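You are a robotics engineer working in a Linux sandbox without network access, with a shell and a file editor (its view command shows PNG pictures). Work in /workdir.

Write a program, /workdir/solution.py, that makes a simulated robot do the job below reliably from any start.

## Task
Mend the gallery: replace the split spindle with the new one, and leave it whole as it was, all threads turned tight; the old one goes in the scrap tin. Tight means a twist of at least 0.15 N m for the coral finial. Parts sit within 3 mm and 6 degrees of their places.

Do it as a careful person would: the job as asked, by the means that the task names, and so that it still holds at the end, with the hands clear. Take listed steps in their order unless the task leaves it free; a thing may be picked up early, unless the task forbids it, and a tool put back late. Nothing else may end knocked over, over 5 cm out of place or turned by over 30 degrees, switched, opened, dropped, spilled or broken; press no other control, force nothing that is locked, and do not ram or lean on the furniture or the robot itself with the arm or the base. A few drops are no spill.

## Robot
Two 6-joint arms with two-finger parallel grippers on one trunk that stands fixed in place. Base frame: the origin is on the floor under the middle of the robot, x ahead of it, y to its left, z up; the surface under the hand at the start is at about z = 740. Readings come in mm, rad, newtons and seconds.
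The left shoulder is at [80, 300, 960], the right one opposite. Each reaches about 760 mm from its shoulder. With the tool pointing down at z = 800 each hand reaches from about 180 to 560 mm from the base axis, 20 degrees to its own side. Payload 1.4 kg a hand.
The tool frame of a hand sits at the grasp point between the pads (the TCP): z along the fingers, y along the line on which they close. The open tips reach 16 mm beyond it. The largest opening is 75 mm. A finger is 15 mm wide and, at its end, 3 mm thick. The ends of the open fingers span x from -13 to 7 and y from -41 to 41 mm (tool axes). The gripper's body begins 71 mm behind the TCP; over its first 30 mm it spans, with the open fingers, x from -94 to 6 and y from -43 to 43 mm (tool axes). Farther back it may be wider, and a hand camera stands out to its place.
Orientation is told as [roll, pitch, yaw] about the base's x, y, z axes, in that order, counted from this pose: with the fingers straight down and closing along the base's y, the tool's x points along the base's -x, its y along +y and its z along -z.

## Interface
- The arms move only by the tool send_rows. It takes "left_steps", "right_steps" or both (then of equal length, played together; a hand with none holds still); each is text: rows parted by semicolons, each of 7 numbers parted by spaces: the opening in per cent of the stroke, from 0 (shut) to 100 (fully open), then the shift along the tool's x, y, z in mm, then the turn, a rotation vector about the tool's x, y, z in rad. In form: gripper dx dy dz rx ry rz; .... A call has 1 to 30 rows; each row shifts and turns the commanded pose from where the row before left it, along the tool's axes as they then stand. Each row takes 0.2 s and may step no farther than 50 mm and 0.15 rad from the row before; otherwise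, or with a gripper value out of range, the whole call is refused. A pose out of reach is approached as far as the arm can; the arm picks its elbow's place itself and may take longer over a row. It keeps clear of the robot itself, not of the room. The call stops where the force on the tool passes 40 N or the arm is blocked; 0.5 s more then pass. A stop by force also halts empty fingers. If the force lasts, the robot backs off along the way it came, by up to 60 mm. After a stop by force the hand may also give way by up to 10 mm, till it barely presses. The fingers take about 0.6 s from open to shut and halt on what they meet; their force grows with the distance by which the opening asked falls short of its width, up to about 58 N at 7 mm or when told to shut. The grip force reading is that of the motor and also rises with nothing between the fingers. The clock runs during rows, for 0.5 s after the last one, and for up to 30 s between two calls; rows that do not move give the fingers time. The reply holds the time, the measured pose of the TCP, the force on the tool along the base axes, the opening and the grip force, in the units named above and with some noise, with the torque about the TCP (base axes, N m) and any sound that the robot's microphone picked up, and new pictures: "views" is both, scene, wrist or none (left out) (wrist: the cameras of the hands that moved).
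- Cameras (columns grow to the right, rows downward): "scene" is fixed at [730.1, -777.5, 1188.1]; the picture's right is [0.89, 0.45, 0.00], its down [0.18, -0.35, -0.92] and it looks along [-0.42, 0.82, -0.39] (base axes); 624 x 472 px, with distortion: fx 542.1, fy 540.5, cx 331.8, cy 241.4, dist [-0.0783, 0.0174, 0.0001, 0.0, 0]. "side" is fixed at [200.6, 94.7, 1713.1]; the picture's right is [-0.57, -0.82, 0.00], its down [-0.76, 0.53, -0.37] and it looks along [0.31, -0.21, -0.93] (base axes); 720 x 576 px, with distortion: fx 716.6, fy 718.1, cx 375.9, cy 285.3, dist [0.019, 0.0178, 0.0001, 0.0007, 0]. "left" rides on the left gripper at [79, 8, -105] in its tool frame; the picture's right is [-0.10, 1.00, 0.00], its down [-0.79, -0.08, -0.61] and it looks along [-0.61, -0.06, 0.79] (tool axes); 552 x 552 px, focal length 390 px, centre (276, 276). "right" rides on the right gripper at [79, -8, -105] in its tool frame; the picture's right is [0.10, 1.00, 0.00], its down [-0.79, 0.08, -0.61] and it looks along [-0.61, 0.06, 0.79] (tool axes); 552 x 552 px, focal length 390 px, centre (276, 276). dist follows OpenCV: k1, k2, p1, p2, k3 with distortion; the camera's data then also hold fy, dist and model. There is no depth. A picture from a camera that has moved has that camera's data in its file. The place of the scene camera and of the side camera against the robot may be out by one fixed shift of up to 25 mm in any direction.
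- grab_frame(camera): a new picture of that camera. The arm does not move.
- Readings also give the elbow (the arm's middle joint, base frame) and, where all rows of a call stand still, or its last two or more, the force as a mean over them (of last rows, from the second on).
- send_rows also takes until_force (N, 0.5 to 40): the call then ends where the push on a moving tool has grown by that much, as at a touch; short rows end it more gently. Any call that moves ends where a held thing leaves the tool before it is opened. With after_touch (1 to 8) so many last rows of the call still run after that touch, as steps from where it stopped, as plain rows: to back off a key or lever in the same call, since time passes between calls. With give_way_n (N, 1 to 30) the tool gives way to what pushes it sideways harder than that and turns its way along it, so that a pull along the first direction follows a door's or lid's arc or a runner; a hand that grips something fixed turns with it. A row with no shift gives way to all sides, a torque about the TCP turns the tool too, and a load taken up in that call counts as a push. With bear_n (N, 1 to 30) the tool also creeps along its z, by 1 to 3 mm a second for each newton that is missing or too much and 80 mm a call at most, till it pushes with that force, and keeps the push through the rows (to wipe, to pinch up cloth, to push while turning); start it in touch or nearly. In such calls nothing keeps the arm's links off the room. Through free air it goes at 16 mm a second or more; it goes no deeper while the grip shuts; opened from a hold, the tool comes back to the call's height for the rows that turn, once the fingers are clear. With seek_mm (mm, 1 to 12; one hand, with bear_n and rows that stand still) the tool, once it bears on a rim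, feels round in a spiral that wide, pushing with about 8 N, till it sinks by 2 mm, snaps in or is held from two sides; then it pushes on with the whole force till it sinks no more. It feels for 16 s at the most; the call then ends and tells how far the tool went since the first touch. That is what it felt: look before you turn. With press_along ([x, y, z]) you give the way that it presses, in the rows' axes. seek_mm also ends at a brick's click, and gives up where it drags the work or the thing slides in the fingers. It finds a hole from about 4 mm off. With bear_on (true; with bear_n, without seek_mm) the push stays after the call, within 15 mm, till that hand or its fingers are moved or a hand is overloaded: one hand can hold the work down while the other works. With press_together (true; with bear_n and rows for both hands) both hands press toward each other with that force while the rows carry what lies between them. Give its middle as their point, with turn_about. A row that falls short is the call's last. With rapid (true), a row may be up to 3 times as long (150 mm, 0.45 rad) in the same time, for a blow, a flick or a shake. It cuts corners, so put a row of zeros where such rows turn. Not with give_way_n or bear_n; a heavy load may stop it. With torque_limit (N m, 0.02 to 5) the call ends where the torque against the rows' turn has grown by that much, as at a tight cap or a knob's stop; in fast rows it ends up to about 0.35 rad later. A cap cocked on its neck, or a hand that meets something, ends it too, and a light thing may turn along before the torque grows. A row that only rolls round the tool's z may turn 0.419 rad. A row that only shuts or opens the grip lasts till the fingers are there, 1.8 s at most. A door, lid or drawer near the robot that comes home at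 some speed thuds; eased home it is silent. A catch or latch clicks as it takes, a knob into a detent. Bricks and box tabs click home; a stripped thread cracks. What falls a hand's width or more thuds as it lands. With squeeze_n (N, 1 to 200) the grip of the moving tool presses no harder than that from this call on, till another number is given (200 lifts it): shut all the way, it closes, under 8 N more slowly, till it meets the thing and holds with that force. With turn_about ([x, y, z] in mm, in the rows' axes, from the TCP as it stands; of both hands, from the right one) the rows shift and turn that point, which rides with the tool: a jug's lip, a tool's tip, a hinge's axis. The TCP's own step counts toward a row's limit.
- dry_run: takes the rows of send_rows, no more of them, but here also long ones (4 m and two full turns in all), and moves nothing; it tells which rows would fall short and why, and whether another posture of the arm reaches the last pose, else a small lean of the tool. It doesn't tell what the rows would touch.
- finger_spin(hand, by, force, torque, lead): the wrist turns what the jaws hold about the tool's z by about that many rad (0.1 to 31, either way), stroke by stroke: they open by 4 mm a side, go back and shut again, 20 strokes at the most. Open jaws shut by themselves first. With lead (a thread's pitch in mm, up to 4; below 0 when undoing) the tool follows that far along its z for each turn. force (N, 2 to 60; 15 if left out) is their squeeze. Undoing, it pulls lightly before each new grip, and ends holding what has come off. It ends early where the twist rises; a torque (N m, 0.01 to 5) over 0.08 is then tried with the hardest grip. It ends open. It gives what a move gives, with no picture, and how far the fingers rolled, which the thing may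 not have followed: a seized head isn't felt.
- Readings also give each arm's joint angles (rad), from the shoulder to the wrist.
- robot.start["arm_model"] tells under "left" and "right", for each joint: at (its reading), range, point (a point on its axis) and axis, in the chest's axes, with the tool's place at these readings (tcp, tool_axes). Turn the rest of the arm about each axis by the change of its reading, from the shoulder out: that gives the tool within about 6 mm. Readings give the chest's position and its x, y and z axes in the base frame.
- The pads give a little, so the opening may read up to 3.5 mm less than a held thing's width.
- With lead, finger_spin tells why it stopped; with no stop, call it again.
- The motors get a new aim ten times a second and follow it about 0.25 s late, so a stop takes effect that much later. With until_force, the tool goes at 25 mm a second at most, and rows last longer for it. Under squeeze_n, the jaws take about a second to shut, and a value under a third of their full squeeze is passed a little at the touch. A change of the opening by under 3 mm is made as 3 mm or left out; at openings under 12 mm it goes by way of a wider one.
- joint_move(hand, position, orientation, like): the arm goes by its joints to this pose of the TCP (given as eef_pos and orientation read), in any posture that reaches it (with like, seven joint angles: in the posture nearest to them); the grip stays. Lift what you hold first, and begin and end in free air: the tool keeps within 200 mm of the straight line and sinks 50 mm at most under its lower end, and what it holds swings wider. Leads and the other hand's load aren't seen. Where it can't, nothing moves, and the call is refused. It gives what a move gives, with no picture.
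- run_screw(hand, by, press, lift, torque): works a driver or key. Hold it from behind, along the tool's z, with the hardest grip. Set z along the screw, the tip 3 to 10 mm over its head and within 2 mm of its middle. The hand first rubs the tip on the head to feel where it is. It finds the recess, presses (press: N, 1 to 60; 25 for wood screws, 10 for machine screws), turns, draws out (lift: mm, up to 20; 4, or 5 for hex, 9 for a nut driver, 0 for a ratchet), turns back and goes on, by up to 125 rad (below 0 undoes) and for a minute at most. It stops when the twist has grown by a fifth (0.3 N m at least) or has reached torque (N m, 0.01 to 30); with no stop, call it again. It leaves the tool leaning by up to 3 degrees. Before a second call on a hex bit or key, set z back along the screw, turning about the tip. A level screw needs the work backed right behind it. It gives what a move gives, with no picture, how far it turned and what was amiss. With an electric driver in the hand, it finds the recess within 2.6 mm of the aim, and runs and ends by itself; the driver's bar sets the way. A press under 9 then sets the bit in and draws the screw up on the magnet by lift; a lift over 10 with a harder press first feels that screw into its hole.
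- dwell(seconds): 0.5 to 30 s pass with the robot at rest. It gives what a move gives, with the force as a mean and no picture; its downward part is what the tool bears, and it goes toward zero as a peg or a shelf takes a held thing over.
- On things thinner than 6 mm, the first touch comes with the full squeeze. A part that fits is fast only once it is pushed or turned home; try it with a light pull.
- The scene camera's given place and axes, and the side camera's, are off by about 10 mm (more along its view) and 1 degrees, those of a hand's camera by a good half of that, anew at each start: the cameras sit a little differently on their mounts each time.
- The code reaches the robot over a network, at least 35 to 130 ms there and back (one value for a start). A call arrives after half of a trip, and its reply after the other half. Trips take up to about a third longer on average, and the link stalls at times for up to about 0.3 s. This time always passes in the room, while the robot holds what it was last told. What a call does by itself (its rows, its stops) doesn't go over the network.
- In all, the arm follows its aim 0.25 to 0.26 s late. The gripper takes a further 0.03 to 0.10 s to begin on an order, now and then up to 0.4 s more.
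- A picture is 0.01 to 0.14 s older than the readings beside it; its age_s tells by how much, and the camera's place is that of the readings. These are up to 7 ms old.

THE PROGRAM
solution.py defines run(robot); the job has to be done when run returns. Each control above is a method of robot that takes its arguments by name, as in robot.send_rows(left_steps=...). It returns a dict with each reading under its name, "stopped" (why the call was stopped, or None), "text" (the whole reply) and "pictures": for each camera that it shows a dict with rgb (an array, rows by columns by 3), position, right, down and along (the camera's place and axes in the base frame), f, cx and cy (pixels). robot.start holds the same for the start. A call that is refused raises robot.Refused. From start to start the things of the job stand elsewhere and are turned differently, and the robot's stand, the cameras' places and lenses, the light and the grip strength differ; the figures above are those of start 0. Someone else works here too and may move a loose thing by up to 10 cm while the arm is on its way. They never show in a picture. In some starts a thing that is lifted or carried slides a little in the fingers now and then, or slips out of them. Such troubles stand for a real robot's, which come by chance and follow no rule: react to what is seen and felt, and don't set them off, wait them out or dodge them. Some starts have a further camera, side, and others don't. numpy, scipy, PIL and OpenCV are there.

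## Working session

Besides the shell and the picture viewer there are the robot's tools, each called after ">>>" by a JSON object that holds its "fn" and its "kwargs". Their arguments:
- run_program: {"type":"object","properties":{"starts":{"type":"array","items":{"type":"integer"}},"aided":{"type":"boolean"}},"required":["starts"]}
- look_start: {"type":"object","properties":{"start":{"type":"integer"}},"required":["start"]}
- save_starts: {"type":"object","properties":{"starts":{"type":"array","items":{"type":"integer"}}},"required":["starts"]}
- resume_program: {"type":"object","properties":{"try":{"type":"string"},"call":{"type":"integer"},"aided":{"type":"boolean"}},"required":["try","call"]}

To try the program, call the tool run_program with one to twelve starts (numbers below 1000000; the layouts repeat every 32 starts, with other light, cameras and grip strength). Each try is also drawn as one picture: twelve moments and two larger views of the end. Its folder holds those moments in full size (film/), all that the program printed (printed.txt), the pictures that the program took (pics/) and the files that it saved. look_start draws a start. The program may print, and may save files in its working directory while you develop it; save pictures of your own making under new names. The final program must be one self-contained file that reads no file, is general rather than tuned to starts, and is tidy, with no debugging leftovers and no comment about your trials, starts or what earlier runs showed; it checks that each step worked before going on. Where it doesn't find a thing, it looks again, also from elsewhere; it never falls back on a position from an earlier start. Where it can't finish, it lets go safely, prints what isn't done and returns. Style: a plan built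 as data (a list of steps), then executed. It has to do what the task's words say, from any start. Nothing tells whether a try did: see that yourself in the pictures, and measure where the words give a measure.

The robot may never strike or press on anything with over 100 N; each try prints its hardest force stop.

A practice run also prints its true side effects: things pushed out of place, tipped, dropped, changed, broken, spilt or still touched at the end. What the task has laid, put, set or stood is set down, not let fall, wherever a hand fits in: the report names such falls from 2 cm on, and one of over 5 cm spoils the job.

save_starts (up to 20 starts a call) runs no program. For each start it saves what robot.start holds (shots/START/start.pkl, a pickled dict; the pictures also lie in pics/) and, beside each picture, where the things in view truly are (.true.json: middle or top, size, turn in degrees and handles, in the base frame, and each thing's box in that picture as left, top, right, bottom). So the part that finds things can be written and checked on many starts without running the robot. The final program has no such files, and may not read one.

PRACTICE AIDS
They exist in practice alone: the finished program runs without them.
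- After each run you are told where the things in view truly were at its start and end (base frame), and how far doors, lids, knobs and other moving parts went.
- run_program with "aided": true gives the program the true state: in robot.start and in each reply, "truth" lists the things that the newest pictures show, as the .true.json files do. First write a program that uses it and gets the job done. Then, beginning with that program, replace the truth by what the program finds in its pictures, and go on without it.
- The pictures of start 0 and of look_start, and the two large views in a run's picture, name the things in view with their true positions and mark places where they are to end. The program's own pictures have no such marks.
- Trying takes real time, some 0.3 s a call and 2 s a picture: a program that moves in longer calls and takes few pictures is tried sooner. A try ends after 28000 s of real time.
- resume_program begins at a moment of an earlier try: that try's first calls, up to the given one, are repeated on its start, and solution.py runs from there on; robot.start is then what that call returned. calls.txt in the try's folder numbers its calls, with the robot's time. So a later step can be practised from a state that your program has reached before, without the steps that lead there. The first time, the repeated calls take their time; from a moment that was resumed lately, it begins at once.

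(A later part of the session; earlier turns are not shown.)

```bash
cd /workdir; cp -r src tmp/src_v3; cat dev/ed.py; cat dev/mock.py dev/t15.py; sed -n 1,75p src/a_geometry.py; grep -n "^def clearance" -A16 src/a_geometry.py
```

```text
def sub(f,a,b,n=1):
    f=F[f];s=open(f).read();assert s.count(a)>=1,(f,a);open(f,'w').write(s.replace(a,b) if n==0 else s.replace(a,b,n))
def cut(f,a,z,b):
    f=F[f];s=open(f).read();i=s.index(a);j=s.index(z,i) if z else len(s);open(f,'w').write(s[:i]+b+s[j:])
import glob
F={f.split('/')[-1][0]:f for f in glob.glob('/workdir/src/*.py')}
import sys;sys.path.insert(0,'/workdir/dev')
from wrap import *
LAY={0:(508,-160,-90),23:(508,-210,-90),2:(458,-160,-90),19:(458,-210,-90),8:(458,-110,-90),13:(458,-60,-90),3:(408,-10,-90),6:(408,-60,-90),7:(408,-110,-90),1:(402,175,-45),4:(437,140,-45)}
def mk(s):
    j=m.Job(types.SimpleNamespace(start=pickle.load(open(f'/workdir/shots/{s}/start.pkl','rb'))))
    x,y,h=LAY[s]
    for a in j.arms: a.base=m.inv(m.shift(x,y,752)@m.turn(z=h))
    return j
import wrap
class Fake:
    """ideal kinematic robot, no physics"""
    Refused=ValueError
    def __init__(s,st):
        s.start=st;s.r={k:v for k,v in st.items() if k!='pictures'};s.ch={h:m.Chain(st,h) for h in('left','right')}
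        s.P={h:m.twist(np.r_[st[h+'_eef_pos'],m.Rotation.from_euler('xyz',st[h+'_orientation']).as_rotvec()])@m.DOWN for h in s.ch}
    def send_rows(s,rapid=False,**k):
        s.r=dict(s.r);s.r['text']=''
        for h in s.ch:
            if h+'_steps' in k:
                R=np.array([r.split() for r in k[h+'_steps'].split(';')],float);f=3 if rapid else 1
                assert len(R)<=30 and m.norm(R[:,1:4],axis=1).max()<=50*f and m.norm(R[:,4:],axis=1).max()<=.15*f and 0<=R[:,0].min() and R[:,0].max()<=100,R
                Ps=[]
                for r in R: s.P[h]=s.P[h]@m.twist(r[1:]);Ps.append(s.P[h])
                miss=s.ch[h].inverse(np.array(Ps))[1].max()
                if miss>1: print('   REACH',round(miss),[x.name for x in traceback.extract_stack()[-7:-3]])
                s.r['time']+=.6+.2*len(R);s.r[h+'_eef_pos']=s.P[h][:3,3];s.r[h+'_orientation']=m.Rotation.from_matrix((s.P[h]@m.DOWN)[:3,:3]).as_euler('xyz');s.r[h+'_opening']=R[-1,0]*.75+3.5*(R[-1,0]<35)
        for h in s.ch: s.r[h+'_ft_torque']=[0,0,.3]
        return s.r
    def dwell(s,seconds): return s.r
    def grab_frame(s,camera): return dict(pictures=s.start['pictures'],text='',stopped=None)
from mock import *
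def look(s,view=None,breadth=1):
    if not hasattr(s,'view'): s.view=m.View(s.robot.start['pictures'][s.side])
    S.pic+=1;return True
m.Arm.look=look;m.Arm.picture=lambda s:None;m.Arm.look_at_load=lambda s,w=None:True;m.Arm.grips=lambda s,p:True
def sight(s,part,pose,cov,breadth=1):
    f=m.Fit(pose,None,None,[1]*99)
    if part.name=='new spindle' and pose[0,3]>200 and m.norm(pose[:2,3]-(265,-20))>9: f.share=0
    return f
m.Arm.sight=sight
m.Turning.comes_up=lambda s:s.height>5.6
tk=m.Arm.take_up;pd=m.Arm.put_down
def ht(a):
    P=a.pose;y=P[:3,1];h=np.degrees(np.arctan2(-y[0],y[1]));return f"{h:.0f}/{np.degrees(np.arcsin(-P[2,0])):.0f}/{a.joints_for(P)[1]:.1f}"
def t(s,p,q): out.append(f'{p.name.replace(" ","")[:6]}:{s.side[0]} {ht(s)}');tk(s,p,q)
def d(s,q): out.append('>'+ht(s)+'@%.0f,%.0f |'%tuple(q[:2,3]));pd(s,q)
m.Arm.take_up=t;m.Arm.put_down=d
def fs(s):
    next(s.views_of([(x,0,68) for x in m.SOCKETS]));s.scene.add('split spindle',m.SPLIT_SPINDLE,s.parts.pop('spindle at -45').home)
m.Job.find_split_spindle=fs
m.log=lambda *a: a[0]=='  turning' and out.append('T%s %.0f %.0f..%.0f'%(a[1][0],*a[2:]))
for s in eval(sys.argv[1]):
    out=[];S.pic=0;x,y,h=LAY[s];m.Job.guess_gallery=lambda self,v:m.shift(x,y,752)@m.turn(z=h)
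    r=Fake(pickle.load(open(f'/workdir/shots/{s}/start.pkl','rb')));t0=time.time();j=m.Job(r)
    try:
        for a,*dd in m.PLAN: getattr(j,a)(*dd)
    except m.Trouble as e: print('  TROUBLE',a,dd,e,[x.name for x in traceback.extract_tb(e.__traceback__)])
    print(s,LAY[s],f"sim {r.r['time']:.0f} pics {S.pic} cpu {time.time()-t0:.0f}",*out[:int(sys.argv[2])])
"""Replace the split spindle of the dresser gallery and put the gallery together again.

Lengths are in mm. Poses are 4x4 matrices in the gallery frame: its origin lies on the work
board under the middle spindle, x runs along the rail to the right, y away from the robot, z up.
Each arm learns where it truly is in that frame by fitting the outlines of the things to the
pictures of its hand camera.
"""
from dataclasses import dataclass

import cv2
import numpy as np
from numpy.linalg import inv, norm
from scipy.spatial import ConvexHull
from scipy.spatial.transform import Rotation


class Trouble(Exception):
    """A step has not worked."""


# ---------------------------------------------------------------- poses

SAME = np.eye(4)
DOWN = np.diag([-1.0, 1.0, -1.0, 1.0])


def twist(x):
    """The poses for shifts and rotation vectors, six numbers each."""
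    x = np.array(x, float)
    pose = np.tile(SAME, x.shape[:-1] + (1, 1))
    turns = Rotation.from_rotvec(x[..., 3:].reshape(-1, 3)).as_matrix()
    pose[..., :3, :3] = turns.reshape(x.shape[:-1] + (3, 3))
    pose[..., :3, 3] = x[..., :3]
    return pose


def untwist(pose):
    turns = Rotation.from_matrix(pose[..., :3, :3].reshape(-1, 3, 3)).as_rotvec()
    return np.concatenate([pose[..., :3, 3], turns.reshape(pose.shape[:-2] + (3,))], -1)


def shift(x=0, y=0, z=0):
    return twist(np.stack(np.broadcast_arrays(x, y, z, 0, 0, 0), -1))


def turn(x=0, y=0, z=0):
    """A turn by a rotation vector in degrees."""
    return twist(np.radians(np.stack(np.broadcast_arrays(0, 0, 0, x, y, z), -1)))


def carry(pose, points):
    """The points, given in the pose's own frame, as they lie in the outer frame."""
    points = np.asarray(points, float)
    offset = pose[..., :3, 3] if points.ndim == 1 else pose[..., None, :3, 3]
    return points @ np.swapaxes(pose[..., :3, :3], -1, -2) + offset


def unit(v):
    return v / np.maximum(norm(v, axis=-1, keepdims=True), 1e-9)


def spread(mm, degrees):
    """The covariance of a pose with these standard deviations."""
    return np.diag(np.r_[np.ones(3) * mm, np.ones(3) * np.radians(degrees)] ** 2)


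def lean(pose):
    """The angle between the pose's z and the vertical, in degrees."""
    return np.degrees(np.arccos(np.clip(pose[..., 2, 2], -1, 1)))


# ---------------------------------------------------------------- solids
# outline() gives rows of: point, tangent, outward direction, and 1 for a crease between two faces.
# hit() gives how far each ray runs before it meets the solid, gap() how far points lie outside it.

197:def clearance(shapes, poses, balls, enough=30.0):
198-    """For each pose: how far its balls (x, y, z, radius) stay from the shapes."""
199-    points = carry(poses, balls[:, :3])
200-    gaps = np.full(points.shape[:-1], np.inf)
201-    for solid, pose in shapes:
202-        reach = abs(pose[:3, :3]) @ (solid.high - solid.low) / 2 + enough + balls[:, 3:]
203-        near = (abs(points - carry(pose, (solid.low + solid.high) / 2)) < reach).all(-1)
204-        if near.any():
205-            gaps[near] = np.minimum(gaps[near], solid.gap(carry(inv(pose), points[near])))
206-    return np.minimum((gaps - balls[:, 3]).min(-1), enough)
207-
208-
```

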